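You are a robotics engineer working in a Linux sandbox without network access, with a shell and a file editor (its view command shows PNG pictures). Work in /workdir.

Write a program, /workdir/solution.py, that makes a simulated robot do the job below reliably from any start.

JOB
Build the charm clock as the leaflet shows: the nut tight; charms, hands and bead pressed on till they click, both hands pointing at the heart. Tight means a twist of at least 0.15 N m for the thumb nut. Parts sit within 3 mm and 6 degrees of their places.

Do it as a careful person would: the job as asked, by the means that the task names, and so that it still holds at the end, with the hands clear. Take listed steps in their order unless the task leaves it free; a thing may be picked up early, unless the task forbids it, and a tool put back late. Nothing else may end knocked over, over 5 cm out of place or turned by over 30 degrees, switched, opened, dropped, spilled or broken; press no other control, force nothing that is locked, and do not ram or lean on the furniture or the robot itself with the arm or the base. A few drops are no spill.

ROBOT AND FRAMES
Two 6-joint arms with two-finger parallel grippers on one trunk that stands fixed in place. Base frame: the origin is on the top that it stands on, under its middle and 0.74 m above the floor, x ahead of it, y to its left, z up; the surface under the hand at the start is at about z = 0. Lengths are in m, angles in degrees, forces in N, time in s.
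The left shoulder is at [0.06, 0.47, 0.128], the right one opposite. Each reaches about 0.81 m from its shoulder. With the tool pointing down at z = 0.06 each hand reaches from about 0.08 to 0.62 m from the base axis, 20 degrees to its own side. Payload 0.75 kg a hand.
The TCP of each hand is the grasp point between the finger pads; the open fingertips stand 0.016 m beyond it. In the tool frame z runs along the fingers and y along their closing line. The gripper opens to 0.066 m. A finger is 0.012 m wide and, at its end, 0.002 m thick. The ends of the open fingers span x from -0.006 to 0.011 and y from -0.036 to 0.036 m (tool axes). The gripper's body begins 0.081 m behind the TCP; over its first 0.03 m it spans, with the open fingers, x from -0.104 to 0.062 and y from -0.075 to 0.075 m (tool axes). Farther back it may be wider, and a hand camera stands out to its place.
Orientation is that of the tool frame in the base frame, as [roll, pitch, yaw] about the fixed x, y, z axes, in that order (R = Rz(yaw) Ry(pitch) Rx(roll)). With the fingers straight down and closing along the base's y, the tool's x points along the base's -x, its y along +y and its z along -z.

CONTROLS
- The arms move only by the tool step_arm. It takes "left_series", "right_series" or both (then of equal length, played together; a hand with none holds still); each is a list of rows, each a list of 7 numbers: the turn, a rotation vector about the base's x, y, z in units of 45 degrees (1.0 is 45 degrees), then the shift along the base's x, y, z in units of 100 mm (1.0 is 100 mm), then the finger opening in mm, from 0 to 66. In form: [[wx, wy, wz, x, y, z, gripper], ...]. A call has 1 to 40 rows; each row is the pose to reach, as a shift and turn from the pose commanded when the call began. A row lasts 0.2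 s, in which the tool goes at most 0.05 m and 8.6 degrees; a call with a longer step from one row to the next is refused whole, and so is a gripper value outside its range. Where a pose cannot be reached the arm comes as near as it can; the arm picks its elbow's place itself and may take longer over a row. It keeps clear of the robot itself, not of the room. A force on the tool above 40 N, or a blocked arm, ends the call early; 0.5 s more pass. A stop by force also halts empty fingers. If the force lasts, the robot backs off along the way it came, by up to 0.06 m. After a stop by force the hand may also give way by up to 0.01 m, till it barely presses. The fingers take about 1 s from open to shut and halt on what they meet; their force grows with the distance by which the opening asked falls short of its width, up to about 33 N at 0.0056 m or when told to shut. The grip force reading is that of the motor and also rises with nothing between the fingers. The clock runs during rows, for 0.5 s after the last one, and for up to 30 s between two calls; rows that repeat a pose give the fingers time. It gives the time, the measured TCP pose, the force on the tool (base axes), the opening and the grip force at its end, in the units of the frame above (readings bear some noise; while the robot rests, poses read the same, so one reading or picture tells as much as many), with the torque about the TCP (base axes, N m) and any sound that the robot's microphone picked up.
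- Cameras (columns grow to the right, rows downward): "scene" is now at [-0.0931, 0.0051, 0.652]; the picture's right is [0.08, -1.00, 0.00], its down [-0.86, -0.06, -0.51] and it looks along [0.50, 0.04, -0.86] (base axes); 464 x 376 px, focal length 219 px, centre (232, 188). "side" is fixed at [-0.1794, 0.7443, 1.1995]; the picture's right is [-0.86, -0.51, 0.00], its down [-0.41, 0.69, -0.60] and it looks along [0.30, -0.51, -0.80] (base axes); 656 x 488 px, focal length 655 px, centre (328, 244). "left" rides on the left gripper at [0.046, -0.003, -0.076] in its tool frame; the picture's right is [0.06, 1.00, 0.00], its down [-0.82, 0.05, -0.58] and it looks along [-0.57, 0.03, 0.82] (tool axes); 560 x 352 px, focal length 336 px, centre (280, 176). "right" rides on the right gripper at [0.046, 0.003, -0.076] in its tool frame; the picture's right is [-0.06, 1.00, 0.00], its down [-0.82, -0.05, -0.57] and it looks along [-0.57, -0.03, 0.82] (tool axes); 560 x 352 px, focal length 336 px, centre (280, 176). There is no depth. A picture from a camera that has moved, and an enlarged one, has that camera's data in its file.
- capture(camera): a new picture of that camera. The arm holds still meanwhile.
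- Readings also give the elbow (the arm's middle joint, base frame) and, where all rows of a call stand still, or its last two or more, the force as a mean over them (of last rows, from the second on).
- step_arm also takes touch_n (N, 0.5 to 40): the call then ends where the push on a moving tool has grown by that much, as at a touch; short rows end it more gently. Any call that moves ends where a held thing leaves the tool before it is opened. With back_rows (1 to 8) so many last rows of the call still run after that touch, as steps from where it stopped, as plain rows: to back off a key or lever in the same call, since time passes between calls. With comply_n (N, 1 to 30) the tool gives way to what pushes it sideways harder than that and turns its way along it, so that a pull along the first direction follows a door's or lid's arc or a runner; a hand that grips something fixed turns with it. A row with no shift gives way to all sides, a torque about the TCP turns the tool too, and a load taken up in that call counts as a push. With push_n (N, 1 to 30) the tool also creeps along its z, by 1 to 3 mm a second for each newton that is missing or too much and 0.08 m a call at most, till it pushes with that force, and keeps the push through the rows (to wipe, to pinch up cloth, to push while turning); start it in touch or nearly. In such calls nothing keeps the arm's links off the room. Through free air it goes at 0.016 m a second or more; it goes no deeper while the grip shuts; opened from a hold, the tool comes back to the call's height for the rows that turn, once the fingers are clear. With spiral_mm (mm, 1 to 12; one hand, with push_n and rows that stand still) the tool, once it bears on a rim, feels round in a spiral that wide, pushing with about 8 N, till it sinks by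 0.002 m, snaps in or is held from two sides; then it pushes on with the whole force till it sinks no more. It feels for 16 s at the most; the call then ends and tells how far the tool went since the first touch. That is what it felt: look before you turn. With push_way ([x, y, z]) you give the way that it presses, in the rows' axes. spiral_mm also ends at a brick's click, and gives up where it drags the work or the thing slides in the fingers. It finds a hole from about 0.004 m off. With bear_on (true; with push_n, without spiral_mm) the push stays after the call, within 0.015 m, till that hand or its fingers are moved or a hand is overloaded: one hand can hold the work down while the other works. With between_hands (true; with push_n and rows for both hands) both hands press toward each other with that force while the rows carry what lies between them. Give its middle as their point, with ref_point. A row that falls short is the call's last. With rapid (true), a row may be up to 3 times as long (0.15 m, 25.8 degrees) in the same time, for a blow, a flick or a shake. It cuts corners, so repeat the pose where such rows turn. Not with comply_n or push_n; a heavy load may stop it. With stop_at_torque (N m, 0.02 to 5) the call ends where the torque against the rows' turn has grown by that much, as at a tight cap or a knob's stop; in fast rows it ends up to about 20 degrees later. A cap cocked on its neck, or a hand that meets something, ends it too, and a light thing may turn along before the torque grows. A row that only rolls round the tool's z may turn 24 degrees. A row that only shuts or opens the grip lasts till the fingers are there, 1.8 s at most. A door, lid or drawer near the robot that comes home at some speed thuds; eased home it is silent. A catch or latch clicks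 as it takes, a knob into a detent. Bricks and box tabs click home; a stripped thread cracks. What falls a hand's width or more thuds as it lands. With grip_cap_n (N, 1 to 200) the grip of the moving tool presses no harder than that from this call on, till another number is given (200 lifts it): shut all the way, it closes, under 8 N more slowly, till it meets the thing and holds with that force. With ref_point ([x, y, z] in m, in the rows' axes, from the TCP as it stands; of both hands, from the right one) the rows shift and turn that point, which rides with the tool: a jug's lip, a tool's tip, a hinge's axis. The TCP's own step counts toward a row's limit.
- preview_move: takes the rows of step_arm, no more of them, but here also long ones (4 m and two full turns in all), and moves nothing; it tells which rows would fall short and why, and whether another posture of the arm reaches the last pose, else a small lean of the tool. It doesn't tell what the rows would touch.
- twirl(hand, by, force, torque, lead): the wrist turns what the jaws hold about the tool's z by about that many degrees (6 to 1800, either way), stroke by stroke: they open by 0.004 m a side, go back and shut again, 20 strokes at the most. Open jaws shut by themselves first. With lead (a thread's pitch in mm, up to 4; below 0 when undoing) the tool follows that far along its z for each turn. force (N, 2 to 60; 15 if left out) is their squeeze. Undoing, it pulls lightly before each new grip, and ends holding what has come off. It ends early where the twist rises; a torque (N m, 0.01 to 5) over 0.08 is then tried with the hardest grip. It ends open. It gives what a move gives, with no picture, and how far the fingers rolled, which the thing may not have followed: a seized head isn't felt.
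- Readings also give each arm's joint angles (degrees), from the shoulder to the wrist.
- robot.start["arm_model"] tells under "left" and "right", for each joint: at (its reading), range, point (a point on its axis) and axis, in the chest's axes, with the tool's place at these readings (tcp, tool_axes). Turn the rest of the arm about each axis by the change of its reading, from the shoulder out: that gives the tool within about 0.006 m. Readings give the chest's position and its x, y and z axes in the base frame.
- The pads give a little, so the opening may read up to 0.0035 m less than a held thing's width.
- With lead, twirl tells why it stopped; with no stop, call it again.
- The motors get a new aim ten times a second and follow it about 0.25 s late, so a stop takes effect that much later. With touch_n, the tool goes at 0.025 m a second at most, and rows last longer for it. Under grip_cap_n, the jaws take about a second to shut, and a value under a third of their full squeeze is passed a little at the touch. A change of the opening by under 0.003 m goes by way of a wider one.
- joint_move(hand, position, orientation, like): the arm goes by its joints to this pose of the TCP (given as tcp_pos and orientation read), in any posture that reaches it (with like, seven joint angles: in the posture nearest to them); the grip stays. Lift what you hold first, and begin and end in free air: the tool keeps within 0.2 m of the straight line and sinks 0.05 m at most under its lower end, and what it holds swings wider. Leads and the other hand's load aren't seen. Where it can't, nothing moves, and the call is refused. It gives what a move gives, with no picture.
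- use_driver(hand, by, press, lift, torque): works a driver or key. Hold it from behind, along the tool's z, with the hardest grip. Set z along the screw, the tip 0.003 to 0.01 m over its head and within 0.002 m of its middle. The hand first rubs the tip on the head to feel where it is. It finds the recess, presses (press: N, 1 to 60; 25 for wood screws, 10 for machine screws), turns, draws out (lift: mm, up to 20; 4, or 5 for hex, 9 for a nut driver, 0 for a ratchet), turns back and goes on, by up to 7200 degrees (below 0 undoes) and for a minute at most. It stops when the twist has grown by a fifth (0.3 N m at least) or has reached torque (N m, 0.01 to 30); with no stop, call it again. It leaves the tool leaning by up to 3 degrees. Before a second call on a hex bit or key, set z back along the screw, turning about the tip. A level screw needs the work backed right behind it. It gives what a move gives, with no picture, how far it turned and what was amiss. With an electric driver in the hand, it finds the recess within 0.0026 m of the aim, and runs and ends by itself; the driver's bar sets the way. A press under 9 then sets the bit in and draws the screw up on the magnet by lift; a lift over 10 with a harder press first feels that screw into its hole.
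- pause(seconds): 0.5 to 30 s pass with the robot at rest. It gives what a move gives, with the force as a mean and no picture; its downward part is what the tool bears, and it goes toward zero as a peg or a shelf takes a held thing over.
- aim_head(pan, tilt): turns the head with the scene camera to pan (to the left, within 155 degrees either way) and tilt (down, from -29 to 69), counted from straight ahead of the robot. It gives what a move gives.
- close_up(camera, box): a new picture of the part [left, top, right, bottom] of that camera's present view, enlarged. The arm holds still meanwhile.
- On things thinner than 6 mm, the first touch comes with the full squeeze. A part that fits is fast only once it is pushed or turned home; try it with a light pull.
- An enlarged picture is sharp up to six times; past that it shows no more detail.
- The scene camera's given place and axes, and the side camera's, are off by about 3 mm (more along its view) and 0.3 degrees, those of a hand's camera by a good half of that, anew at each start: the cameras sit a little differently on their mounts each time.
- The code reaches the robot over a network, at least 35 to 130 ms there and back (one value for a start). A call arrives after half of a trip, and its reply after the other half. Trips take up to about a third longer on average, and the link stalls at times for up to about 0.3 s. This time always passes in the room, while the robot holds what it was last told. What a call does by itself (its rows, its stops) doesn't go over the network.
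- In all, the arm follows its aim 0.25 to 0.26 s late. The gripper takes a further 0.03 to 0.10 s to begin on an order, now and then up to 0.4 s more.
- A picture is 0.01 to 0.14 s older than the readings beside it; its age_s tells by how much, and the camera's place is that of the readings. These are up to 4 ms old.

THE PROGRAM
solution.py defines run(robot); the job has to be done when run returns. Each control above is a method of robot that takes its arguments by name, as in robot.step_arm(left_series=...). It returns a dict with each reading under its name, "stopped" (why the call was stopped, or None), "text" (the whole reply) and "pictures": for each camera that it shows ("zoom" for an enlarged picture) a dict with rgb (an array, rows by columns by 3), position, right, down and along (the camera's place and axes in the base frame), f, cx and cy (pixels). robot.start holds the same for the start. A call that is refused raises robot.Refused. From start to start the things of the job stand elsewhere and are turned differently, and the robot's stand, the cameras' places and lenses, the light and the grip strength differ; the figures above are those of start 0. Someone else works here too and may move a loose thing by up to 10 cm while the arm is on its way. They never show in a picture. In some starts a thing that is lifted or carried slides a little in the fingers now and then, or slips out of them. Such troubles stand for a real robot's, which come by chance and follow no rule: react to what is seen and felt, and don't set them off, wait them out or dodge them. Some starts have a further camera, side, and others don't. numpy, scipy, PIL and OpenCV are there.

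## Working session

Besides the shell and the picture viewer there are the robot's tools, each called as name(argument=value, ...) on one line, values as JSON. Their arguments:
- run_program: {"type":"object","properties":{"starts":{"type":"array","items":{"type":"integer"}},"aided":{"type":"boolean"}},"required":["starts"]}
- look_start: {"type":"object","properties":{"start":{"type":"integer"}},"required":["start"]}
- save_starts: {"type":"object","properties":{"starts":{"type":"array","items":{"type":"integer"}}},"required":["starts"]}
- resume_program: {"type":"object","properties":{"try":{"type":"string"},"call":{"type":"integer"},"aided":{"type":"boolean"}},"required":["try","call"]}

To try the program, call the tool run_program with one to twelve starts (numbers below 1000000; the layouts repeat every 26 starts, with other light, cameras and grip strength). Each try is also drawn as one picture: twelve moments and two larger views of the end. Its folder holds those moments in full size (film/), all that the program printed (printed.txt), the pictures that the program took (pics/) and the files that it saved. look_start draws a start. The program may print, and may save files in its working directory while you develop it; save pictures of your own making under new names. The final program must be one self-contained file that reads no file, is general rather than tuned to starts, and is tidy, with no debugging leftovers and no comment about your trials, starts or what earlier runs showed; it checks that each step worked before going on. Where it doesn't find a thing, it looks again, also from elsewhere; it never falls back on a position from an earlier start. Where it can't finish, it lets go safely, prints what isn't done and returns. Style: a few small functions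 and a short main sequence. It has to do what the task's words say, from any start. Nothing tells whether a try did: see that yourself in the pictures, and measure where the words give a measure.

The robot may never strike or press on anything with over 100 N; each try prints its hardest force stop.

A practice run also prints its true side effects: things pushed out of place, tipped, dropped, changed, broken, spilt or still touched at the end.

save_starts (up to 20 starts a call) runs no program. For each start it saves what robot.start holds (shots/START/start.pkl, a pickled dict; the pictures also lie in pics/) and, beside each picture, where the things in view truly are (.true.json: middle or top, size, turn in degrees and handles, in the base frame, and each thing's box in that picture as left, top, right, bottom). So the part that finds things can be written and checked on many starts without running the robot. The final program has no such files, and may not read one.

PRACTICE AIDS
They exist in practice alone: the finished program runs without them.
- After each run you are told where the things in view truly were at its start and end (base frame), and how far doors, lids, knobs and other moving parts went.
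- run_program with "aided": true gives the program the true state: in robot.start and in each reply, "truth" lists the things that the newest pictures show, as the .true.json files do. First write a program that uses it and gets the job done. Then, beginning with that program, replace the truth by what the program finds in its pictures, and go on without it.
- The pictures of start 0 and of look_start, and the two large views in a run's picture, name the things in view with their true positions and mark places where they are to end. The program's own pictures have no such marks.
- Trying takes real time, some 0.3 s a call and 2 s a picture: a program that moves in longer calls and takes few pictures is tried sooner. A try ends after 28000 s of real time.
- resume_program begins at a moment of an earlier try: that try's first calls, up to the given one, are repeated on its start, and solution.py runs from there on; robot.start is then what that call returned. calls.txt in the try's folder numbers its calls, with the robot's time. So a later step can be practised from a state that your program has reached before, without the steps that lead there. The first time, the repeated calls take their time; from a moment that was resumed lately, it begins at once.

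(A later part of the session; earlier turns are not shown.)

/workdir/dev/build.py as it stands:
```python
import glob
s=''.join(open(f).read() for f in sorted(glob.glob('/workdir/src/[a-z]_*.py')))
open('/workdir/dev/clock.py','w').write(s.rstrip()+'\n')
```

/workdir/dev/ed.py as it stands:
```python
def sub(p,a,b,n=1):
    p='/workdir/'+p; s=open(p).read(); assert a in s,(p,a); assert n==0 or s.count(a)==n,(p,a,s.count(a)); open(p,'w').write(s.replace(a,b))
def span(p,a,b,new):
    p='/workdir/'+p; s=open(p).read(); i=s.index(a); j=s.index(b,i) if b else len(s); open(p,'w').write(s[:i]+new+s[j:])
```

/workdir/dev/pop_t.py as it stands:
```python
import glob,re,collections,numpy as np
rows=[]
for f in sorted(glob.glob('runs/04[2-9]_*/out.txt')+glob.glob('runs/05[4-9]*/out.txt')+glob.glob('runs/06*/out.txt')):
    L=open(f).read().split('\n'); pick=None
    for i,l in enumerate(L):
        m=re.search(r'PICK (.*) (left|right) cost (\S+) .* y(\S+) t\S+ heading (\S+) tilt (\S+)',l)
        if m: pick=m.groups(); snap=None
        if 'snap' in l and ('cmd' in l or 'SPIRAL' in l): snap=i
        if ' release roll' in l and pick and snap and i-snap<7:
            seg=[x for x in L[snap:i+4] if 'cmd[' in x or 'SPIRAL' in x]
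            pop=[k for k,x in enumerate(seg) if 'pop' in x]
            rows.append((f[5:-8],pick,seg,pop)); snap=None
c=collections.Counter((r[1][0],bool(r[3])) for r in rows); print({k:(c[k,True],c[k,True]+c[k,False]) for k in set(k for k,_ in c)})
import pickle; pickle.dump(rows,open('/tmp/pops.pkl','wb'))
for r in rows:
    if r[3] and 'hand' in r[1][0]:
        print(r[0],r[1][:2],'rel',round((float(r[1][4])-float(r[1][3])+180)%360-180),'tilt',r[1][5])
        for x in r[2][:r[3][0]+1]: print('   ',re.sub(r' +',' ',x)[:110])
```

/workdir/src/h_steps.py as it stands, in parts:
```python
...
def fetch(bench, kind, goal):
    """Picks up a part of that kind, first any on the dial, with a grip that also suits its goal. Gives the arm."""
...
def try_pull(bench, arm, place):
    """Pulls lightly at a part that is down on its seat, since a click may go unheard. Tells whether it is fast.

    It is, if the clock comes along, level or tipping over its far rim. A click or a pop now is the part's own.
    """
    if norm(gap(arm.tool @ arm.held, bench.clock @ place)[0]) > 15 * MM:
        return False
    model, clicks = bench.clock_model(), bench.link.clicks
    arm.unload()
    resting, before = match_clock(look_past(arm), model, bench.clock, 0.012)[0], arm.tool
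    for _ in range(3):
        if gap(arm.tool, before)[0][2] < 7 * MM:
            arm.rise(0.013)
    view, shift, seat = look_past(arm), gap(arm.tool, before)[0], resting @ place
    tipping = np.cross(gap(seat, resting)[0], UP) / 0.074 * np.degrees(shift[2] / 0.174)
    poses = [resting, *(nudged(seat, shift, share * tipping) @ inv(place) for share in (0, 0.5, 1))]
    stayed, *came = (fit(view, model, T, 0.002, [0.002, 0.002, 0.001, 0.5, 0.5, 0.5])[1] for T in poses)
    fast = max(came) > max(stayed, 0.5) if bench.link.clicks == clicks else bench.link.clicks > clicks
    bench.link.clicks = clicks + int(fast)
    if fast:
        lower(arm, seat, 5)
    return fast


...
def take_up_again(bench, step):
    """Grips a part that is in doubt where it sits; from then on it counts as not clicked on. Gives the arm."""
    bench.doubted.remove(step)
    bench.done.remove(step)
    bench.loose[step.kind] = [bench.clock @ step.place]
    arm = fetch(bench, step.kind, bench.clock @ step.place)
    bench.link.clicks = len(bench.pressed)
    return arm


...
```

run_program(starts=[1026,1027,1030,1032,1036,1015,1022], aided=true)

```text
start 1026: the program ran to its end; ended at 363 s after 355 calls; force stops 0; side effects: none; picture: runs/063_start1026/film.png
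truly, at the start (base frame, m): clock case middle [0.326, 0.03, 0.037], turned -85.0 degrees; clock dial middle [0.184, 0.283, 0.021], turned -3.0 degrees; thumb nut middle [0.409, 0.191, 0.005], turned -55.0 degrees; flower charm middle [0.112, 0.007, 0.006], turned 110.0 degrees; star charm middle [0.151, -0.209, 0.006], turned -102.0 degrees; flower charm middle [0.034, -0.227, 0.006], turned -73.0 degrees; heart charm middle [0.268, -0.346, 0.006], turned -29.0 degrees; flower charm middle [0.306, -0.128, 0.006], turned 87.0 degrees; flower charm middle [0.383, -0.216, 0.006], turned -39.0 degrees; star charm middle [0.254, -0.29, 0.006], turned -73.0 degrees; flower charm middle [0.175, -0.361, 0.006], turned 76.0 degrees; flower charm middle [0.3, -0.199, 0.006], turned 100.0 degrees; star charm middle [0.429, -0.133, 0.006], turned -141.0 degrees; flower charm middle [0.384, -0.287, 0.006], turned 53.0 degrees; flower charm middle [0.288, -0.455, 0.006], turned -86.0 degrees; centre bead middle [0.345, -0.17, 0.006], turned -119.0 degrees
truly, at the end (base frame, m): clock case middle [0.323, 0.033, 0.037], turned -77.0 degrees; clock dial middle [0.324, 0.033, 0.032], turned -78.0 degrees; thumb nut middle [0.323, 0.033, 0.044], turned -84.0 degrees; flower charm middle [0.112, 0.007, 0.006], turned 110.0 degrees; star charm middle [0.151, -0.209, 0.006], turned -102.0 degrees; flower charm middle [0.034, -0.227, 0.006], turned -73.0 degrees; heart charm middle [0.328, -0.327, 0.006], turned -96.0 degrees; flower charm middle [0.306, -0.128, 0.006], turned 87.0 degrees; flower charm middle [0.383, -0.216, 0.006], turned -39.0 degrees; star charm middle [0.254, -0.29, 0.006], turned -73.0 degrees; flower charm middle [0.175, -0.361, 0.006], turned 76.0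 degrees; flower charm middle [0.3, -0.199, 0.006], turned 100.0 degrees; star charm middle [0.429, -0.133, 0.006], turned -141.0 degrees; flower charm middle [0.384, -0.287, 0.006], turned 53.0 degrees; flower charm middle [0.288, -0.455, 0.006], turned -86.0 degrees; hour hand middle [0.198, 0.25, 0.005], turned -14.0 degrees
heart at 12: the heart at 12 was -6 degrees askew
heart at 12: the heart is not where it was
heart at 12: the heart is not where it was
heart at 12: the heart is not where it was
heart at 12: the heart is not where it was
heart at 12: the heart is not where it was
heart at 12: the heart is not where it was
heart at 12: the heart is not where it was
heart at 12: the heart is not where it was
heart at 12: the heart is not where it was
Not done: heart at 12, star at 3, blue flower at 1, hour hand, minute hand, bead

start 1027: the program ran to its end; ended at 758 s after 770 calls; force stops 0; side effects: none; picture: runs/063_start1027/film.png
truly, at the start (base frame, m): clock case middle [0.228, 0.03, 0.037], turned 88.0 degrees; clock dial middle [0.225, 0.336, 0.016], turned 1.0 degrees; thumb nut middle [0.051, 0.29, 0.005], turned 136.0 degrees; flower charm middle [0.118, -0.217, 0.006], turned -78.0 degrees; star charm middle [0.153, -0.159, 0.006], turned 146.0 degrees; flower charm middle [0.209, -0.27, 0.006], turned -89.0 degrees; heart charm middle [0.239, -0.385, 0.006], turned -119.0 degrees; flower charm middle [0.254, -0.135, 0.006], turned -40.0 degrees; flower charm middle [0.269, -0.211, 0.006], turned -53.0 degrees; star charm middle [0.264, -0.285, 0.006], turned -3.0 degrees; flower charm middle [0.349, -0.332, 0.006], turned 164.0 degrees; flower charm middle [0.378, -0.072, 0.006], turned -138.0 degrees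; star charm middle [0.327, -0.183, 0.006], turned -178.0 degrees; flower charm middle [0.404, -0.252, 0.006], turned -146.0 degrees; flower charm middle [0.18, -0.406, 0.006], turned -172.0 degrees; hour hand middle [0.221, 0.209, 0.005], turned -35.0 degrees
truly, at the end (base frame, m): clock case middle [0.219, 0.047, 0.037], turned 88.0 degrees; clock dial middle [0.219, 0.047, 0.032], turned 89.0 degrees; thumb nut middle [0.219, 0.047, 0.044], turned 127.0 degrees; flower charm middle [0.156, 0.085, 0.036], turned -54.0 degrees; star charm middle [0.219, 0.122, 0.036], turned 160.0 degrees; flower charm middle [0.183, 0.111, 0.036], turned -56.0 degrees; heart charm middle [0.145, 0.049, 0.036], turned 89.0 degrees; flower charm middle [0.284, 0.082, 0.036], turned -55.0 degrees; flower charm middle [0.283, 0.008, 0.036], turned -55.0 degrees; star charm middle [0.219, -0.026, 0.036], turned 17.0 degrees; flower charm middle [0.254, -0.018, 0.036], turned -127.0 degrees; flower charm middle [0.256, 0.11, 0.036], turned -128.0 degrees; star charm middle [0.292, 0.045, 0.036], turned -127.0 degrees; flower charm middle [0.18, -0.017, 0.036], turned -127.0 degrees; flower charm middle [0.154, 0.012, 0.036], turned 89.0 degrees; hour hand middle [0.2, 0.047, 0.055], turned 89.0 degrees
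nut: the nut slipped out
blue flower at 1: the blue flower is not where it was
blue flower at 4: the blue flower at 4 popped off again
The clock is built.

start 1030: the program ran to its end; ended at 870 s after 935 calls; force stops 0; side effects: none; picture: runs/063_start1030/film.png
truly, at the start (base frame, m): clock case middle [0.308, -0.083, 0.037], turned -95.0 degrees; clock dial middle [0.222, 0.274, 0.014], turned 82.0 degrees; thumb nut middle [0.139, -0.026, 0.005], turned 23.0 degrees; flower charm middle [0.155, -0.256, 0.006], turned -3.0 degrees; star charm middle [0.11, -0.186, 0.006], turned -168.0 degrees; flower charm middle [0.219, -0.387, 0.006], turned -4.0 degrees; heart charm middle [0.037, -0.32, 0.006], turned -76.0 degrees; flower charm middle [0.301, -0.25, 0.006], turned 121.0 degrees; flower charm middle [0.319, -0.318, 0.006], turned -104.0 degrees; star charm middle [0.312, -0.395, 0.006], turned 37.0 degrees; flower charm middle [0.41, -0.445, 0.006], turned -71.0 degrees; flower charm middle [0.362, -0.26, 0.006], turned 98.0 degrees; star charm middle [0.416, -0.266, 0.006], turned 165.0 degrees; flower charm middle [0.404, -0.354, 0.006], turned 67.0 degrees; flower charm middle [0.389, -0.526, 0.006], turned -144.0 degrees; hour hand middle [0.12, 0.074, 0.005], turned 3.0 degrees
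truly, at the end (base frame, m): clock case middle [0.296, -0.107, 0.037], turned -88.0 degrees; clock dial middle [0.296, -0.107, 0.032], turned -88.0 degrees; thumb nut middle [0.296, -0.107, 0.044], turned -24.0 degrees; flower charm middle [0.362, -0.143, 0.036], turned -17.0 degrees; star charm middle [0.221, -0.11, 0.036], turned -161.0 degrees; flower charm middle [0.258, -0.044, 0.036], turned 56.0 degrees; heart charm middle [0.37, -0.105, 0.036], turned -90.0 degrees; flower charm middle [0.335, -0.17, 0.036], turned 127.0 degrees; flower charm middle [0.331, -0.043, 0.036], turned -89.0 degrees; star charm middle [0.295, -0.032, 0.036], turned 55.0 degrees; flower charm middle [0.234, -0.147, 0.036], turned -16.0 degrees; flower charm middle [0.261, -0.173, 0.036], turned -89.0 degrees; star charm middle [0.297, -0.182, 0.036], turned -161.0 degrees; flower charm middle [0.231, -0.072, 0.036], turned 127.0 degrees; flower charm middle [0.359, -0.069, 0.036], turned -88.0 degrees; hour hand middle [0.315, -0.107, 0.055], turned -89.0 degrees
dial: the dial slipped out
blue flower at 4: the blue flower at 4 popped off again
pink flower at 11: the arm was stopped
minute hand: the minute hand has turned between the fingers
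The clock is built.

start 1032: the program ran to its end; ended at 771 s after 801 calls; force stops 0; side effects: none; picture: runs/063_start1032/film.png
truly, at the start (base frame, m): clock case middle [0.183, 0.202, 0.037], turned -154.0 degrees; clock dial middle [0.297, 0.591, 0.016], turned -169.0 degrees; thumb nut middle [0.43, 0.29, 0.005], turned 151.0 degrees; flower charm middle [0.197, 0.006, 0.006], turned -127.0 degrees; star charm middle [0.226, -0.049, 0.006], turned -87.0 degrees; flower charm middle [0.116, -0.078, 0.006], turned -53.0 degrees; heart charm middle [0.26, -0.18, 0.006], turned 26.0 degrees; flower charm middle [0.455, 0.1, 0.006], turned 16.0 degrees; flower charm middle [0.328, -0.008, 0.006], turned -49.0 degrees; star charm middle [0.272, 0.015, 0.006], turned 8.0 degrees; flower charm middle [0.337, -0.142, 0.006], turned 12.0 degrees; flower charm middle [0.389, 0.108, 0.006], turned 143.0 degrees; star charm middle [0.423, -0.071, 0.006], turned 73.0 degrees; flower charm middle [0.5, -0.142, 0.006], turned 159.0 degrees; flower charm middle [0.574, -0.227, 0.006], turned -163.0 degrees; hour hand middle [0.379, 0.297, 0.005], turned -16.0 degrees
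truly, at the end (base frame, m): clock case middle [0.164, 0.244, 0.037], turned -148.0 degrees; clock dial middle [0.164, 0.244, 0.032], turned -148.0 degrees; thumb nut middle [0.164, 0.244, 0.044], turned 103.0 degrees; flower charm middle [0.089, 0.241, 0.036], turned -147.0 degrees; star charm middle [0.125, 0.306, 0.036], turned -75.0 degrees; flower charm middle [0.099, 0.278, 0.036], turned -76.0 degrees; heart charm middle [0.203, 0.182, 0.036], turned -147.0 degrees; flower charm middle [0.13, 0.179, 0.036], turned -4.0 degrees; flower charm middle [0.162, 0.318, 0.036], turned -3.0 degrees; star charm middle [0.103, 0.205, 0.036], turned -3.0 degrees; flower charm middle [0.199, 0.311, 0.036], turned 69.0 degrees; flower charm middle [0.166, 0.171, 0.036], turned 140.0 degrees; star charm middle [0.227, 0.285, 0.036], turned 68.0 degrees; flower charm middle [0.237, 0.247, 0.036], turned -148.0 degrees; flower charm middle [0.23, 0.209, 0.036], turned -75.0 degrees; hour hand middle [0.174, 0.227, 0.055], turned -148.0 degrees
heart at 12: the heart is not where it was
star at 6: the star at 6 popped off again
star at 9: the star at 9 popped off again
The clock is built.

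start 1036: the program ran to its end; ended at 792 s after 814 calls; force stops 0; side effects: none; picture: runs/063_start1036/film.png
truly, at the start (base frame, m): clock case middle [0.321, -0.059, 0.037], turned -86.0 degrees; clock dial middle [0.29, 0.363, 0.01], turned -134.0 degrees; thumb nut middle [0.361, 0.208, 0.005], turned -42.0 degrees; flower charm middle [0.137, -0.149, 0.006], turned 39.0 degrees; star charm middle [0.163, -0.205, 0.006], turned 100.0 degrees; flower charm middle [0.201, -0.351, 0.006], turned 144.0 degrees; heart charm middle [0.27, -0.438, 0.006], turned 122.0 degrees; flower charm middle [0.337, -0.249, 0.006], turned -92.0 degrees; flower charm middle [0.373, -0.313, 0.006], turned -49.0 degrees; star charm middle [0.226, -0.276, 0.006], turned 30.0 degrees; flower charm middle [0.144, -0.362, 0.006], turned 31.0 degrees; flower charm middle [0.386, -0.215, 0.006], turned -113.0 degrees; star charm middle [0.441, -0.282, 0.006], turned 96.0 degrees; flower charm middle [0.452, -0.419, 0.006], turned -160.0 degrees; flower charm middle [0.419, -0.472, 0.006], turned 20.0 degrees; hour hand middle [0.151, 0.058, 0.005], turned 21.0 degrees
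truly, at the end (base frame, m): clock case middle [0.307, -0.061, 0.037], turned -72.0 degrees; clock dial middle [0.306, -0.061, 0.032], turned -73.0 degrees; thumb nut middle [0.307, -0.061, 0.044], turned -67.0 degrees; flower charm middle [0.379, -0.078, 0.036], turned -73.0 degrees; star charm middle [0.163, -0.205, 0.006], turned 100.0 degrees; flower charm middle [0.201, -0.351, 0.006], turned 144.0 degrees; heart charm middle [0.377, -0.039, 0.036], turned -73.0 degrees; flower charm middle [0.337, -0.249, 0.006], turned -92.0 degrees; flower charm middle [0.373, -0.313, 0.006], turned -49.0 degrees; star charm middle [0.329, -0.133, 0.036], turned -73.0 degrees; flower charm middle [0.144, -0.362, 0.006], turned 31.0 degrees; flower charm middle [0.386, -0.215, 0.006], turned -113.0 degrees; star charm middle [0.441, -0.282, 0.006], turned 96.0 degrees; flower charm middle [0.452, -0.419, 0.006], turned -160.0 degrees; flower charm middle [0.419, -0.472, 0.006], turned 20.0 degrees; hour hand middle [0.157, 0.041, 0.005], turned -24.0 degrees
heart at 12: the heart at 12 was -7 degrees askew
star at 3: the star at 3 was -11 degrees askew
star at 3: the star at 3 was -5 degrees askew
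star at 3: the star has turned between the fingers
blue flower at 1: the blue flower at 1 was 9 degrees askew
hour hand: the hour hand was -8 degrees askew
hour hand: the hour hand is not where it was
hour hand: the hour hand is not where it was
hour hand: the hour hand is not where it was
hour hand: the hour hand is not where it was
hour hand: the hour hand is not where it was
hour hand: the hour hand is not where it was
hour hand: the hour hand is not where it was
hour hand: the hour hand is not where it was
hour hand: the hour hand is not where it was
Not done: hour hand, minute hand, bead

start 1015: the program ran to its end; ended at 436 s after 577 calls; force stops 0; side effects: none; picture: runs/063_start1015/film.png
truly, at the start (base frame, m): clock case middle [0.281, 0.036, 0.037], turned -165.0 degrees; clock dial middle [0.271, 0.45, 0.016], turned 83.0 degrees; thumb nut middle [0.43, 0.196, 0.005], turned -86.0 degrees; flower charm middle [0.111, -0.054, 0.006], turned -2.0 degrees; star charm middle [0.025, -0.099, 0.006], turned 94.0 degrees; flower charm middle [0.102, -0.197, 0.006], turned 143.0 degrees; heart charm middle [0.038, -0.345, 0.006], turned -75.0 degrees; flower charm middle [0.14, -0.131, 0.006], turned -173.0 degrees; flower charm middle [0.223, -0.24, 0.006], turned -90.0 degrees; star charm middle [0.376, -0.193, 0.006], turned -11.0 degrees; flower charm middle [0.208, -0.368, 0.006], turned -98.0 degrees; flower charm middle [0.26, -0.142, 0.006], turned 0.0 degrees; star charm middle [0.285, -0.189, 0.006], turned 7.0 degrees; flower charm middle [0.281, -0.262, 0.006], turned -6.0 degrees; flower charm middle [0.374, -0.313, 0.006], turned -98.0 degrees; hour hand middle [0.15, 0.278, 0.005], turned -19.0 degrees
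truly, at the end (base frame, m): clock case middle [0.275, 0.042, 0.037], turned -163.0 degrees; clock dial middle [0.275, 0.043, 0.032], turned -163.0 degrees; thumb nut middle [0.275, 0.042, 0.044], turned -120.0 degrees; flower charm middle [0.111, -0.054, 0.006], turned -2.0 degrees; star charm middle [0.025, -0.099, 0.006], turned 94.0 degrees; flower charm middle [0.102, -0.197, 0.006], turned 143.0 degrees; heart charm middle [0.297, -0.027, 0.036], turned -162.0 degrees; flower charm middle [0.14, -0.131, 0.006], turned -173.0 degrees; flower charm middle [0.223, -0.24, 0.006], turned -90.0 degrees; star charm middle [0.376, -0.193, 0.006], turned -11.0 degrees; flower charm middle [0.208, -0.368, 0.006], turned -98.0 degrees; flower charm middle [0.26, -0.142, 0.006], turned 0.0 degrees; star charm middle [0.285, -0.189, 0.006], turned 7.0 degrees; flower charm middle [0.281, -0.262, 0.006], turned -6.0 degrees; flower charm middle [0.374, -0.313, 0.006], turned -98.0 degrees; hour hand middle [0.15, 0.278, 0.005], turned -19.0 degrees
heart at 12: the heart at 12 was -5 degrees askew
star at 3: the star is not where it was
star at 3: the star is not where it was
star at 3: the star is not where it was
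star at 3: the star is not where it was
star at 3: the star is not where it was
star at 3: the star is not where it was
star at 3: the star is not where it was
star at 3: the star is not where it was
star at 3: the star is not where it was
star at 3: the star is not where it was
Not done: star at 3, blue flower at 1, hour hand, minute hand, bead

start 1022: the program ran to its end; ended at 772 s after 805 calls; force stops 0; side effects: none; picture: runs/063_start1022/film.png
truly, at the start (base frame, m): clock case middle [0.437, 0.002, 0.037], turned 5.0 degrees; clock dial middle [0.218, 0.298, 0.013], turned 74.0 degrees; thumb nut middle [0.199, 0.062, 0.005], turned -160.0 degrees; flower charm middle [0.245, -0.024, 0.006], turned 64.0 degrees; star charm middle [0.202, -0.201, 0.006], turned -127.0 degrees; flower charm middle [0.286, -0.367, 0.006], turned -139.0 degrees; heart charm middle [0.19, -0.425, 0.006], turned -133.0 degrees; flower charm middle [0.279, -0.155, 0.006], turned 90.0 degrees; flower charm middle [0.368, -0.148, 0.006], turned -13.0 degrees; star charm middle [0.292, -0.272, 0.006], turned 24.0 degrees; flower charm middle [0.386, -0.387, 0.006], turned -96.0 degrees; flower charm middle [0.31, -0.206, 0.006], turned -109.0 degrees; star charm middle [0.504, -0.171, 0.006], turned 151.0 degrees; flower charm middle [0.416, -0.281, 0.006], turned -164.0 degrees; flower charm middle [0.351, -0.264, 0.006], turned 0.0 degrees; minute hand middle [0.317, 0.228, 0.004], turned -10.0 degrees
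truly, at the end (base frame, m): clock case middle [0.4, 0.044, 0.037], turned 16.0 degrees; clock dial middle [0.4, 0.044, 0.032], turned 16.0 degrees; thumb nut middle [0.4, 0.044, 0.044], turned -140.0 degrees; flower charm middle [0.419, 0.116, 0.036], turned 16.0 degrees; star charm middle [0.472, 0.063, 0.036], turned -55.0 degrees; flower charm middle [0.286, -0.367, 0.006], turned -139.0 degrees; heart charm middle [0.38, 0.115, 0.036], turned 16.0 degrees; flower charm middle [0.279, -0.155, 0.006], turned 90.0 degrees; flower charm middle [0.368, -0.148, 0.006], turned -13.0 degrees; star charm middle [0.292, -0.272, 0.006], turned 24.0 degrees; flower charm middle [0.386, -0.387, 0.006], turned -96.0 degrees; flower charm middle [0.31, -0.206, 0.006], turned -109.0 degrees; star charm middle [0.504, -0.171, 0.006], turned 151.0 degrees; flower charm middle [0.416, -0.281, 0.006], turned -164.0 degrees; flower charm middle [0.351, -0.264, 0.006], turned 0.0 degrees; hour hand middle [0.395, 0.062, 0.055], turned 16.0 degrees
heart at 12: the heart is not where it was
heart at 12: the heart at 12 was 6 degrees askew
heart at 12: the heart slipped out
star at 3: the star at 3 popped off again
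star at 3: the star at 3 was -11 degrees askew
blue flower at 1: the blue flower at 1 was 5 degrees askew
hour hand: the hour hand slipped out
The clock is built.
```

```bash
cd /workdir; awk '/TWIST heart/{p=1} p' runs/063_start1026/out.txt | grep -v "cmd\[" | sed 's/  */ /g' | cut -c1-170 | head -42; echo ======; awk '/STEP star/{p=1} p' runs/063_start1015/out.txt | sed 's/  */ /g' | cut -c1-170 | head -24
```

```text
[225|218s] TWIST heart
[228|219s] sight heart [396.4 53.4 29.4] y9.6 t0.7 d [-0.3 -0.3 0.2] share 0.99
[232|222s] sight heart [396.3 53.3 29.5] y9.6 t1.5 d [-0.1 -0.1 0.1] share 0.98
[234|224s] EVENT pop None
[234|224s] TWISTED True
[234|224s] lower from [-0.3 -1.3 -1.3] [ 0.9 0.3 -8.9]
[236|225s] lowered to [-0.6 -1.5 0.6] [ 0.5 0.5 -8.9] F9
[236|225s] RESNAP 1
[236|225s] !! press_fit the heart at 12 was -6 degrees askew
[236|225s] TAKE_STOCK clicks 1 done 2
[239|227s] EVENT pop None
[241|228s] PULL heart loose [1.0, 0.07, 0.09, 0.05]
[244|234s] find_clock [325.0 33.6 0.0] y12.5 t0.0 leaflet [520.0 -60.0 0.0] y2.0 t0.0
[253|234s] survey {'star': [[432, -131]], 'blue flower': [[389, -217]], 'hour hand': [[195, 233]], 'minute hand': [[116, 316]], 'bead': [[345, -168]]}
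[253|234s] SET_DOWN heart [ 325.0 -325.0 0.0] y-0.0 t0.0
[254|240s] lower from [ 0.9 1.4 -27.8] [-0.9 0.6 0.3]
[263|247s] lowered to [-1.4 -1.1 0.8] [-1.3 1.1 0.0] F12
[265|249s] release roll 19.6
[268|252s] INPLACE? star at 3
[268|252s] STEP heart at 12 real 448s
[274|260s] lies 0.00 [405.3 43.0 31.4] y-98.8 t89.8
[274|260s] !! inspect the heart is not where it was
[274|260s] !! press_fit the heart is not where it was
[274|260s] TAKE_STOCK clicks 1 done 2
[277|265s] find_clock [325.1 33.6 0.0] y12.5 t0.0 leaflet [520.0 -60.0 0.0] y2.0 t0.0
[278|265s] STEP heart at 12 real 468s
[284|272s] lies 0.00 [402.3 46.6 42.6] y-157.0 t90.3
[284|272s] !! inspect the heart is not where it was
[284|272s] !! press_fit the heart is not where it was
[284|272s] TAKE_STOCK clicks 1 done 2
[287|277s] find_clock [325.1 33.6 0.0] y12.5 t0.0 leaflet [520.0 -60.0 0.0] y2.0 t0.0
[288|277s] STEP heart at 12 real 485s
[294|285s] lies 0.00 [404.7 42.8 32.7] y-97.3 t90.1
[294|285s] !! inspect the heart is not where it was
[294|285s] !! press_fit the heart is not where it was
[294|285s] TAKE_STOCK clicks 1 done 2
[297|289s] find_clock [325.1 33.6 0.0] y12.5 t0.0 leaflet [520.0 -60.0 0.0] y2.0 t0.0
[298|289s] STEP heart at 12 real 500s
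[304|297s] lies 0.00 [402.1 42.7 35.8] y-99.4 t90.0
[304|297s] !! inspect the heart is not where it was
[304|297s] !! press_fit the heart is not where it was
[304|297s] TAKE_STOCK clicks 1 done 2
======
[483|316s] STEP star at 3 real 617s
[484|316s] PICK star right cost 0.0 at [203.7 8.5 37.7] y-69.7 t0.0 heading -34 tilt 0 spin 0
[485|321s] r cmd[-99.5 45.2 12.6]101° got[-98.7 46.6 30.3] z109.9 F[ 0.4 -0.1 1.8] Tz0.00 w40.9 
[486|321s] !! sight the star is not where it was
[486|321s] !! pick_up the star is not where it was
[486|321s] !! press_fit the star is not where it was
[486|321s] TAKE_STOCK clicks 2 done 3
[487|324s] r cmd[ 127.3 -482.6 170.2]34° got[ 125.9 -481.3 169.0] z278.8 F[-1.8 -0.6 -1.7] Tz-0.01 w40.9 
[489|324s] find_clock [278.5 43.2 0.0] y-72.7 t0.0 leaflet [480.0 -40.0 0.0] y0.0 t0.0
[490|324s] STEP star at 3 real 627s
[491|328s] l cmd[-166.5 -423.5 -212.6]27° got[-165.0 -418.4 -212.6] z85.0 F[-0.9 2.4 0.0] Tz0.01 w66.3 
[494|332s] l cmd[65.0 18.0 0.7]90° got[63.3 13.6 5.4] z89.7 F[-0.2 -0.1 0.9] Tz-0.02 w66.3 
[496|332s] lies 0.00 [214.4 32.4 24.4] y39.4 t0.2
[496|332s] !! inspect the star is not where it was
[496|332s] !! press_fit the star is not where it was
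[496|332s] TAKE_STOCK clicks 2 done 3
[497|337s] l cmd[101.4 408.8 191.0]117° got[102.3 408.0 186.8] z275.8 F[-2.2 0.0 -2.3] Tz-0.02 w66.3 
[499|337s] find_clock [278.5 43.2 0.0] y-72.7 t0.0 leaflet [480.0 -40.0 0.0] y0.0 t0.0
[500|337s] STEP star at 3 real 644s
[501|341s] l cmd[-167.7 -425.5 -190.8]26° got[-165.1 -422.5 -191.8] z84.0 F[-0.8 2.7 0.0] Tz-0.02 w66.3 
[504|345s] l cmd[63.8 20.4 1.5]91° got[60.4 19.5 5.8] z89.3 F[ 0.6 -0.3 1.4] Tz0.00 w66.3 
[506|345s] lies 0.00 [210.9 34.2 29.7] y41.5 t0.3
[506|345s] !! inspect the star is not where it was
[506|345s] !! press_fit the star is not where it was
```

```bash
cd /workdir && cat > /tmp/e.py <<'EOF'
import sys; sys.path.insert(0,'/workdir/dev')
from ed import *
sub('src/h_steps.py','''    bench.link.clicks = clicks + int(fast)
''','''    bench.link.clicks = min(clicks, len(bench.pressed)) + int(fast)
''')
sub('src/h_steps.py','''    arm = fetch(bench, step.kind, bench.clock @ step.place)
    bench.link.clicks = len(bench.pressed)
    return arm
''','''    try:
        return fetch(bench, step.kind, bench.clock @ step.place)
    finally:
        bench.link.clicks = len(bench.pressed)
''')
EOF
python3 /tmp/e.py && python3 dev/build.py && python3 dev/lint.py
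f(){ grep -B$3 -A$4 -m1 "$2" runs/063_start$1/out.txt | sed 's/  */ /g' | cut -c1-190; echo ----; }
f 1030 "press_fit the arm was stopped" 7 8; f 1022 "the heart slipped out" 14 8; f 1022 "the hour hand slipped out" 5 1; f 1036 "star has turned" 8 1; grep -h "PULL\|RESNAP" runs/063_start{1036,1022,1015}/out.txt
```

```text
0 long lines []
triple blanks 0
[641|580s] r cmd[ -0.6 0.5 -10.9]1° got[ 1.3 4.3 -5.8] z55.1 F[1.5 0.2 1.4] Tz0.00 w41.8 
[642|581s] r cmd[-1.9 -3.9 -5.7]0° got[-2.5 -3.9 -9.6] z45.5 F[0.3 1.1 4.9] Tz0.01 w41.8 
[643|581s] sight pink flower [260.9 -25.0 27.5] y3.7 t1.1 d [-0.8 0.3 -1.8] share 0.99
[644|582s] r cmd[0.0 0.0 0.0]0° got[-0.3 0.8 0.4] z45.6 F[1.2 3.0 6.9] Tz-0.01 w26.6 
[645|583s] r cmd[0.0 0.0 5.8]0° got[-0.7 -0.6 -0.1] z45.5 F[ 1.3 1.6 -3.1] Tz0.10 w26.6 
[646|586s] EVENT pop None
[646|586s] r cmd[ 99.7 -22.7 49.0]70° got[ 99.2 -22.0 58.8] z104.3 F[0.2 0.8 2.1] Tz-0.03 w26.3 pop
[646|586s] !! press_fit the arm was stopped
[646|586s] TAKE_STOCK clicks 10 done 13
[647|591s] r cmd[ -31.0 -424.9 175.7]145° got[ -30.1 -423.9 168.0] z272.3 F[-0.3 0.2 -2.5] Tz0.02 w26.3 
[649|591s] find_clock [ 294.7 -108.5 0.0] y1.4 t0.0 leaflet [ 515.0 -140.0 0.0] y4.0 t0.0
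[660|591s] survey {'pink flower': [[390, -534]], 'hour hand': [[116, 49]], 'minute hand': [[285, 271]], 'bead': [[466, -208]]}
[660|591s] SET_DOWN pink flower [150.0 -25.0 -0.0] y-0.0 t0.0
[661|600s] r cmd[-179.1 447.2 -236.9]71° got[-178.0 445.9 -228.5] z43.8 F[0.6 1.5 0.8] Tz-0.01 w26.2 
[661|600s] lower from [ -1.1 1.3 -28.4] [-1.1 0.3 0.4]
[662|601s] r cmd[-0.6 0.8 -3.5]0° got[ 0.1 0.6 -3.6] z40.2 F[-0.1 1.4 1.8] Tz0.00 w26.2 
----
[297|284s] l cmd[-1.1 -1.4 -4.4]0° got[-1.4 -1.9 -4.4] z48.6 F[0.0 0.2 0.9] Tz0.01 w28.6 
[298|284s] sight heart [388.4 110.9 31.0] y114.4 t0.5 d [1.1 0.9 2.2] share 0.90
[299|285s] l cmd[0.0 0.0 0.0]0° got[-0.4 0.1 -1.8] z47.2 F[ 0.4 -0.3 5.0] Tz-0.02 w21.6 
[300|286s] l cmd[-0.3 0.7 2.0]9° got[-0.8 0.0 0.0] z47.2 F[-1.9 1.7 3.5] Tz0.36 w21.4 
[301|287s] EVENT pop None
[301|287s] l cmd[-0.3 0.8 2.0]9° got[ 0.0 0.9 -0.4] z46.8 F[ 1.9 -1.7 3.8] Tz-0.02 w21.1 pop
[301|287s] TWISTED True
[301|287s] !! press_fit the heart at 12 was 6 degrees askew
[301|287s] TAKE_STOCK clicks 0 done 2
[303|288s] l cmd[ 0.0 0.0 13.0]0° got[-2.4 1.8 1.8] z48.7 F[ 2.6 -2.0 -2.1] Tz-0.01 w21.0 
[304|288s] l cmd[ 0.0 0.0 13.0]0° got[-0.7 0.7 10.5] z59.2 F[ 0.7 0.3 -1.2] Tz0.00 w21.0 
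[305|288s] PULL heart loose [0.9, 0.08, 0.08, 0.16]
[306|291s] EVENT thud stopped in row 11 (left hand): the held thing left the tool; the commanded pose is now the measured one
[306|291s] l cmd[-50.5 357.9 220.7]173° got[-14.4 107.9 94.3] z153.6 F[-2.3 2.0 -1.2] Tz-0.02 w0.0 thud stopped in row 11 (left hand): the held thing left the tool; the commanded pose is now
[306|291s] !! park the heart slipped out
[306|291s] !! find_clock the heart slipped out
[306|291s] !! take_stock the heart slipped out
[306|291s] TAKE_STOCK clicks 0 done 2
[307|292s] l cmd[0.0 0.0 0.0]0° got[ 1.5 -1.1 -0.2] z153.4 F[-2.4 1.1 0.1] Tz-0.02 w17.2 
[307|292s] release roll -79.1
[308|294s] l cmd[ 0.0 0.0 40.0]0° got[ 1.2 -0.9 31.9] z185.3 F[ 0.5 0.4 -3.1] Tz-0.03 w17.2 
[309|298s] l cmd[-38.8 252.0 94.7]119° got[-36.5 249.8 100.2] z285.5 F[ 0.1 -0.7 -1.9] Tz-0.02 w17.2 
[311|298s] TILTED heart charm [0.283, 0.546, 0.006] 180
----
[682|665s] l cmd[0.0 0.0 0.0]0° got[ 0.6 0.2 -0.6] z19.6 F[ 1.6 -0.3 6.7] Tz-0.01 w14.9 
[682|665s] ASKEW hour hand 7
[683|665s] l cmd[0.0 0.0 5.7]0° got[-1.8 2.0 0.0] z19.6 F[ 0.0 -0.1 -1.7] Tz-0.02 w14.9 
[684|669s] EVENT thud stopped in row 14 (left hand): the held thing left the tool; the commanded pose is now the measured one
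[684|669s] l cmd[ 171.5 -186.4 105.5]31° got[ 93.0 -100.8 98.6] z118.2 F[ 3.2 -3.4 0.6] Tz-0.01 w0.0 thud stopped in row 14 (left hand): the held thing left the tool; the commanded pose is n
[684|669s] !! press_fit the hour hand slipped out
[684|669s] TAKE_STOCK clicks 3 done 5
----
[497|466s] r cmd[-1.0 0.8 -4.5]0° got[-1.5 0.0 -5.2] z50.2 F[0.5 0.4 2.3] Tz0.00 w40.8 
[498|466s] sight star [ 329.6 -121.6 32.1] y26.1 t1.2 d [-0.5 0.7 -0.1] share 0.58
[499|467s] r cmd[0.0 0.0 0.0]0° got[ 0.1 -0.9 -1.0] z49.2 F[-0.3 -0.3 1.9] Tz-0.03 w25.1 
[499|467s] ASKEW star 0
[501|468s] r cmd[ 0.0 0.0 13.0]0° got[-1.2 -4.3 1.6] z50.9 F[-0.5 -1.3 -2.1] Tz-0.02 w24.8 
[502|468s] r cmd[ 0.0 0.0 13.0]0° got[ 0.1 -0.2 8.5] z59.4 F[ 0.7 -0.4 -2.8] Tz-0.02 w24.8 
[503|468s] PULL star loose [0.97, 0.3, 0.47, 0.8]
[504|470s] r cmd[ 7.8 -2.0 38.2]8° got[ 8.6 -3.2 38.3] z98.1 F[ 0.2 0.8 -1.6] Tz0.00 w24.8 
[505|470s] !! see_held the star has turned between the fingers
[505|470s] !! press_fit the star has turned between the fingers
----
[253|247s] RESNAP 1
[258|249s] PULL heart loose [0.06, 0.24, 0.3, 0.32]
[412|397s] PULL star fast [0.33, 0.9, 0.97, 0.97]
[452|429s] PULL star fast [0.66, 0.56, 0.96, 0.96]
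[475|444s] PULL star fast [0.64, 0.96, 0.96, 0.96]
[503|468s] PULL star loose [0.97, 0.3, 0.47, 0.8]
[603|549s] PULL blue flower loose [0.85, 0.05, 0.04, 0.07]
[714|649s] RESNAP 1
[719|652s] PULL hour hand loose [0.94, 0.12, 0.13, 0.12]
[305|288s] PULL heart loose [0.9, 0.08, 0.08, 0.16]
[509|505s] PULL star loose [0.99, 0.13, 0.1, 0.02]
[606|592s] RESNAP 1
[610|594s] PULL blue flower loose [0.8, 0.19, 0.2, 0.22]
[423|271s] RESNAP 1
[437|280s] PULL heart fast [0.1, 0.89, 0.96, 0.93]
[465|304s] PULL heart loose [0.81, 0.27, 0.28, 0.4]
```

```bash
cd /workdir && for s in 1027 1030 1032 1022; do grep -B9 "popped off again" runs/063_start$s/out.txt | grep -v "EVENT\|release roll" | sed 's/  */ /g' | cut -c1-130; done; python3 dev/pop_t.py | head -1
```

```text
[431|466s] l cmd[ 0.0 -0.1 -3.5]0° got[ 0.3 -0.1 -3.4] z53.9 F[ 1.1 -0.3 1.5] Tz0.00 w26.7 
[432|467s] l cmd[-0.2 -0.0 -3.5]0° got[ 0.1 0.0 -2.8] z51.1 F[ 0.0 -1.5 1.9] Tz0.00 w26.7 
[433|468s] l cmd[-0.2 -0.0 -3.5]0° got[-0.1 -0.3 -1.6] z49.5 F[-0.9 0.8 9.0] Tz0.05 w26.7 snap
[433|468s] lowered to [-0.3 0.3 0.2] [-0.3 0.0 -0.8] F9
[434|469s] l cmd[0.0 0.0 3.6]0° got[0.1 0.0 0.0] z49.5 F[-0.6 0.8 5.5] Tz0.01 w26.7 
[435|470s] l cmd[0.0 0.0 0.0]0° got[0.0 0.0 0.0] z49.5 F[ 0.3 -0.4 -0.3] Tz-0.02 w33.6 
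[436|472s] l cmd[ 0.0 0.0 40.0]0° got[-2.2 5.1 26.6] z76.1 F[ 0.2 -0.1 -2.4] Tz0.01 w33.6 pop
[436|472s] !! press_fit the blue flower at 4 popped off again
[430|404s] lower from [-0.7 0.8 1.3] [-0.3 0.1 0.9]
[431|405s] r cmd[-0.4 0.5 -3.5]0° got[0.2 0.3 0.0] z46.0 F[-0.8 -2.6 10.1] Tz-0.01 w26.3 
[432|405s] r cmd[ 0.0 0.0 -3.5]0° got[0.0 0.0 0.0] z46.0 F[-2.5 -5.4 16.5] Tz0.00 w26.3 snap
[432|405s] lowered to [-0.9 0.5 1.3] [-0.4 0.2 0.9] F16
[433|406s] r cmd[0.0 0.0 6.6]0° got[0.0 0.1 0.1] z46.1 F[-0.5 -1.9 4.4] Tz0.03 w26.3 pop
[434|407s] r cmd[0.0 0.0 0.0]0° got[0.1 0.1 0.1] z46.2 F[-0.2 -0.5 0.0] Tz-0.02 w33.3 
[435|408s] r cmd[ 0.0 0.0 40.0]0° got[-0.6 -2.3 31.3] z77.5 F[-0.6 -0.2 -1.8] Tz0.02 w33.3 
[435|408s] !! press_fit the blue flower at 4 popped off again
[298|310s] l cmd[-0.1 -0.6 -3.5]0° got[ 0.3 -1.1 -3.9] z52.6 F[ 0.5 -0.1 1.5] Tz0.02 w24.4 
[299|311s] l cmd[-0.3 0.1 -3.5]0° got[ 0.5 0.4 -3.3] z49.3 F[-0.3 2.1 2.1] Tz0.03 w24.4 
[300|312s] l cmd[-0.6 -0.2 -3.5]0° got[-0.5 0.6 -3.4] z45.9 F[0.5 4.0 8.9] Tz0.02 w24.4 snap
[300|312s] lowered to [-0.5 -0.9 1.1] [ 0.0 0.1 -0.4] F9
[301|312s] l cmd[ 0.0 -0.0 3.6]0° got[-0.2 0.0 0.0] z45.9 F[ 1.5 -2.4 -3.5] Tz0.01 w24.4 
[302|313s] l cmd[0.0 0.0 0.0]0° got[-0.9 -0.3 0.0] z45.9 F[ 1.1 -1.4 -2.0] Tz0.01 w31.4 
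[303|314s] l cmd[ 0.3 -0.6 40.0]0° got[-0.9 2.4 37.1] z83.0 F[-0.3 0.0 -1.5] Tz0.04 w31.4 pop
[303|314s] !! press_fit the star at 6 popped off again
--
[371|377s] l cmd[ 0.2 -0.0 -3.5]0° got[-0.2 -1.0 -3.9] z49.2 F[-0.6 -0.1 2.6] Tz-0.04 w25.1 
[372|377s] l cmd[ 0.3 0.6 -3.5]0° got[ 0.3 -0.3 -3.1] z46.1 F[0.0 0.5 2.5] Tz-0.04 w25.1 
[373|378s] l cmd[ 0.1 0.8 -3.5]0° got[ 0.0 0.1 -1.1] z45.0 F[-7.8 10.5 23.1] Tz-0.17 w25.1 snap
[373|378s] lowered to [0.2 1.2 0.9] [0.5 0.2 0.0] F23
[374|379s] l cmd[0.0 0.0 9.2]0° got[-2.3 3.6 1.2] z46.2 F[ 1.2 -2.1 -1.9] Tz0.02 w25.1 pop
[375|380s] l cmd[0.0 0.0 0.0]0° got[0.8 0.8 0.6] z46.8 F[ 0.1 0.0 -1.0] Tz-0.04 w32.2 
[376|381s] l cmd[ 0.0 0.0 40.0]0° got[-1.1 0.6 36.0] z82.8 F[ 0.6 -0.1 -2.1] Tz0.01 w32.2 
[376|381s] !! press_fit the star at 9 popped off again
[461|461s] l cmd[-0.0 0.5 -3.5]0° got[ 0.1 0.6 -2.0] z47.9 F[ 2.7 -0.5 10.7] Tz0.00 w24.4 
[461|461s] lowered to [-0.1 0.2 0.9] [0.7 0.6 0.3] F11
[462|467s] SPIRAL snap it sank and bears again, or is held from two sides; the comm
[463|468s] l cmd[ 0.0 0.0 -3.5]0° got[ 0.1 -0.1 0.0] z48.1 F[0.8 0.0 6.9] Tz-0.05 w24.4 pop
[464|468s] l cmd[0.0 0.0 2.8]0° got[0.0 0.0 0.0] z48.1 F[-3.2 3.0 1.3] Tz-0.02 w24.4 
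[465|470s] l cmd[0.0 0.0 0.0]0° got[ 0.4 0.5 -0.1] z48.0 F[ 0.3 -0.1 -0.2] Tz-0.04 w31.3 
[466|471s] l cmd[ 0.0 0.0 40.0]0° got[-1.5 1.2 23.6] z71.6 F[ 1.2 -0.2 -2.7] Tz0.03 w31.3 
[466|471s] !! press_fit the star at 3 popped off again
{'heart': (0, 42), 'pink flower': (3, 140), 'hour hand': (2, 60), 'bead': (0, 57), 'minute hand': (0, 57), 'blue flower': (10, 150), 'star': (6, 111)}
```

```bash
cd /workdir && grep -n "survey\|STEP pink\|PICK pink" runs/063_start1030/out.txt | sed 's/  */ /g' | cut -c1-330 | tail -14;  awk '/STEP pink flower at 11/{p=1} p' runs/063_start1030/out.txt | head -14 | sed 's/  */ /g' | cut -c1-190; ls runs/063_start1030/ov | tr '\n' ' ' | cut -c900-2000
```

```text
572:[539|493s] PICK pink flower right cost 1.2 at [ 301.9 -258.7 0.0] y-4.6 t0.0 heading 31 tilt 0 spin 0
607:[566|517s] STEP pink flower at 5 real 866s
608:[568|517s] PICK pink flower right cost 0.4 at [ 412.4 -454.9 0.0] y19.9 t0.0 heading 56 tilt 0 spin 72
640:[593|540s] STEP pink flower at 8 real 902s
641:[595|540s] PICK pink flower right cost 0.5 at [ 218.3 -397.1 0.0] y14.8 t0.0 heading -21 tilt 0 spin 72
673:[620|566s] STEP pink flower at 11 real 937s
675:[631|570s] survey {'pink flower': [[261, -41]], 'hour hand': [[116, 49]], 'minute hand': [[285, 271]], 'bead': [[466, -208]]}
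676:[635|570s] PICK pink flower right cost 33.5 at [260.9 -40.8 30.0] y0.3 t0.0 heading 72 tilt 0 spin 72
693:[660|591s] survey {'pink flower': [[390, -534]], 'hour hand': [[116, 49]], 'minute hand': [[285, 271]], 'bead': [[466, -208]]}
712:[675|614s] STEP pink flower at 8 real 1013s
721:[690|632s] PICK pink flower right cost 0.5 at [150.2 -25.3 0.3] y0.3 t0.0 heading 36 tilt 0 spin 0
756:[717|654s] STEP pink flower at 11 real 1075s
757:[719|654s] PICK pink flower right cost 1.0 at [ 387.3 -527.8 0.1] y20.7 t0.0 heading 57 tilt 0 spin 72
876:[828|753s] survey {'minute hand': [[226, 198]], 'bead': [[466, -208]]}
[620|566s] STEP pink flower at 11 real 937s
[621|570s] r cmd[ 67.3 -443.7 210.0]39° got[ 67.6 -439.0 225.7] z295.7 F[-2.8 -0.5 -2.4] Tz0.00 w33.5 
[631|570s] survey {'pink flower': [[261, -41]], 'hour hand': [[116, 49]], 'minute hand': [[285, 271]], 'bead': [[466, -208]]}
[635|570s] PICK pink flower right cost 33.5 at [260.9 -40.8 30.0] y0.3 t0.0 heading 72 tilt 0 spin 72
[636|577s] r cmd[ -69.5 421.4 -211.1]73° got[ -68.3 420.7 -207.1] z88.6 F[0.7 0.8 1.8] Tz0.00 w41.8 
[637|577s] sight pink flower [261.6 -25.3 27.3] y2.6 t0.3 d [ 0.7 15.5 -2.7] share 0.97
[638|578s] r cmd[ 0.9 22.5 -22.0]2° got[ -0.0 19.0 -26.7] z61.5 F[-1.7 -3.9 -0.6] Tz-0.02 w41.8 
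[639|579s] r cmd[ 0.9 3.5 -0.5]0° got[ 1.5 3.4 -0.4] z61.1 F[-1.2 -4.0 0.5] Tz-0.02 w41.8 
[640|579s] sight pink flower [261.8 -25.3 29.3] y2.6 t0.5 d [0.2 0.0 2.0] share 0.98
[641|580s] r cmd[ -0.6 0.5 -10.9]1° got[ 1.3 4.3 -5.8] z55.1 F[1.5 0.2 1.4] Tz0.00 w41.8 
[642|581s] r cmd[-1.9 -3.9 -5.7]0° got[-2.5 -3.9 -9.6] z45.5 F[0.3 1.1 4.9] Tz0.01 w41.8 
[643|581s] sight pink flower [260.9 -25.0 27.5] y3.7 t1.1 d [-0.8 0.3 -1.8] share 0.99
[644|582s] r cmd[0.0 0.0 0.0]0° got[-0.3 0.8 0.4] z45.6 F[1.2 3.0 6.9] Tz-0.01 w26.6 
[645|583s] r cmd[0.0 0.0 5.8]0° got[-0.7 -0.6 -0.1] z45.5 F[ 1.3 1.6 -3.1] Tz0.10 w26.6 
 0439.jpg 0441.jpg 0444.jpg 0445.jpg 0451.jpg 0454.jpg 0457.jpg 0460.jpg 0464.jpg 0472.jpg 0473.jpg 0481.jpg 0482.jpg 0483.jpg 0487.jpg 0490.jpg 0494.jpg 0497.jpg 0500.jpg 0508.jpg 0509.jpg 0513.jpg 0516.jpg 0519.jpg 0523.jpg 0526.jpg 0529.jpg 0536.jpg 0537.jpg 0541.jpg 0544.jpg 0547.jpg 0550.jpg 0554.jpg 0557.jpg 0565.jpg 0566.jpg 0570.jpg 0573.jpg 0576.jpg 0579.jpg 0583.jpg 0592.jpg 0593.jpg 0597.jpg 0600.jpg 0603.jpg 0606.jpg 0610.jpg 0619.jpg 0620.jpg 0628.jpg 0629.jpg 0630.jpg 0631.jpg 0637.jpg 0640.jpg 0643.jpg 0649.jpg 0657.jpg 0658.jpg 0659.jpg 0660.jpg 0675.jpg 0677.jpg 0680.jpg 0681.jpg 0684.jpg 0687.jpg 0688.jpg 0692.jpg 0695.jpg 0698.jpg 0702.jpg 0706.jpg 0708.jpg 0716.jpg 0717.jpg 0721.jpg 0724.jpg 0727.jpg 0731.jpg 0734.jpg 0743.jpg 0744.jpg 0748.jpg 0751.jpg 0754.jpg 0759.jpg 0762.jpg 0766.jpg 0782.jpg 0783.jpg 0788.jpg 0790.jpg 0793.jpg 0796.jpg 0801.jpg 0803.jpg 0806.jpg 0819.jpg 0820.jpg 0827.jpg 0828.jpg 0830.jpg 0832.jpg 0838.jpg 0841.jpg 0844.jpg 0862.jpg 0867.jpg 0870.jpg 0874.jpg 0879.jpg 0882.jpg 0886.jpg 0888.jpg 0897.jpg 0898.jpg 0902.jpg 0905.jpg 0908.jpg 09
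```

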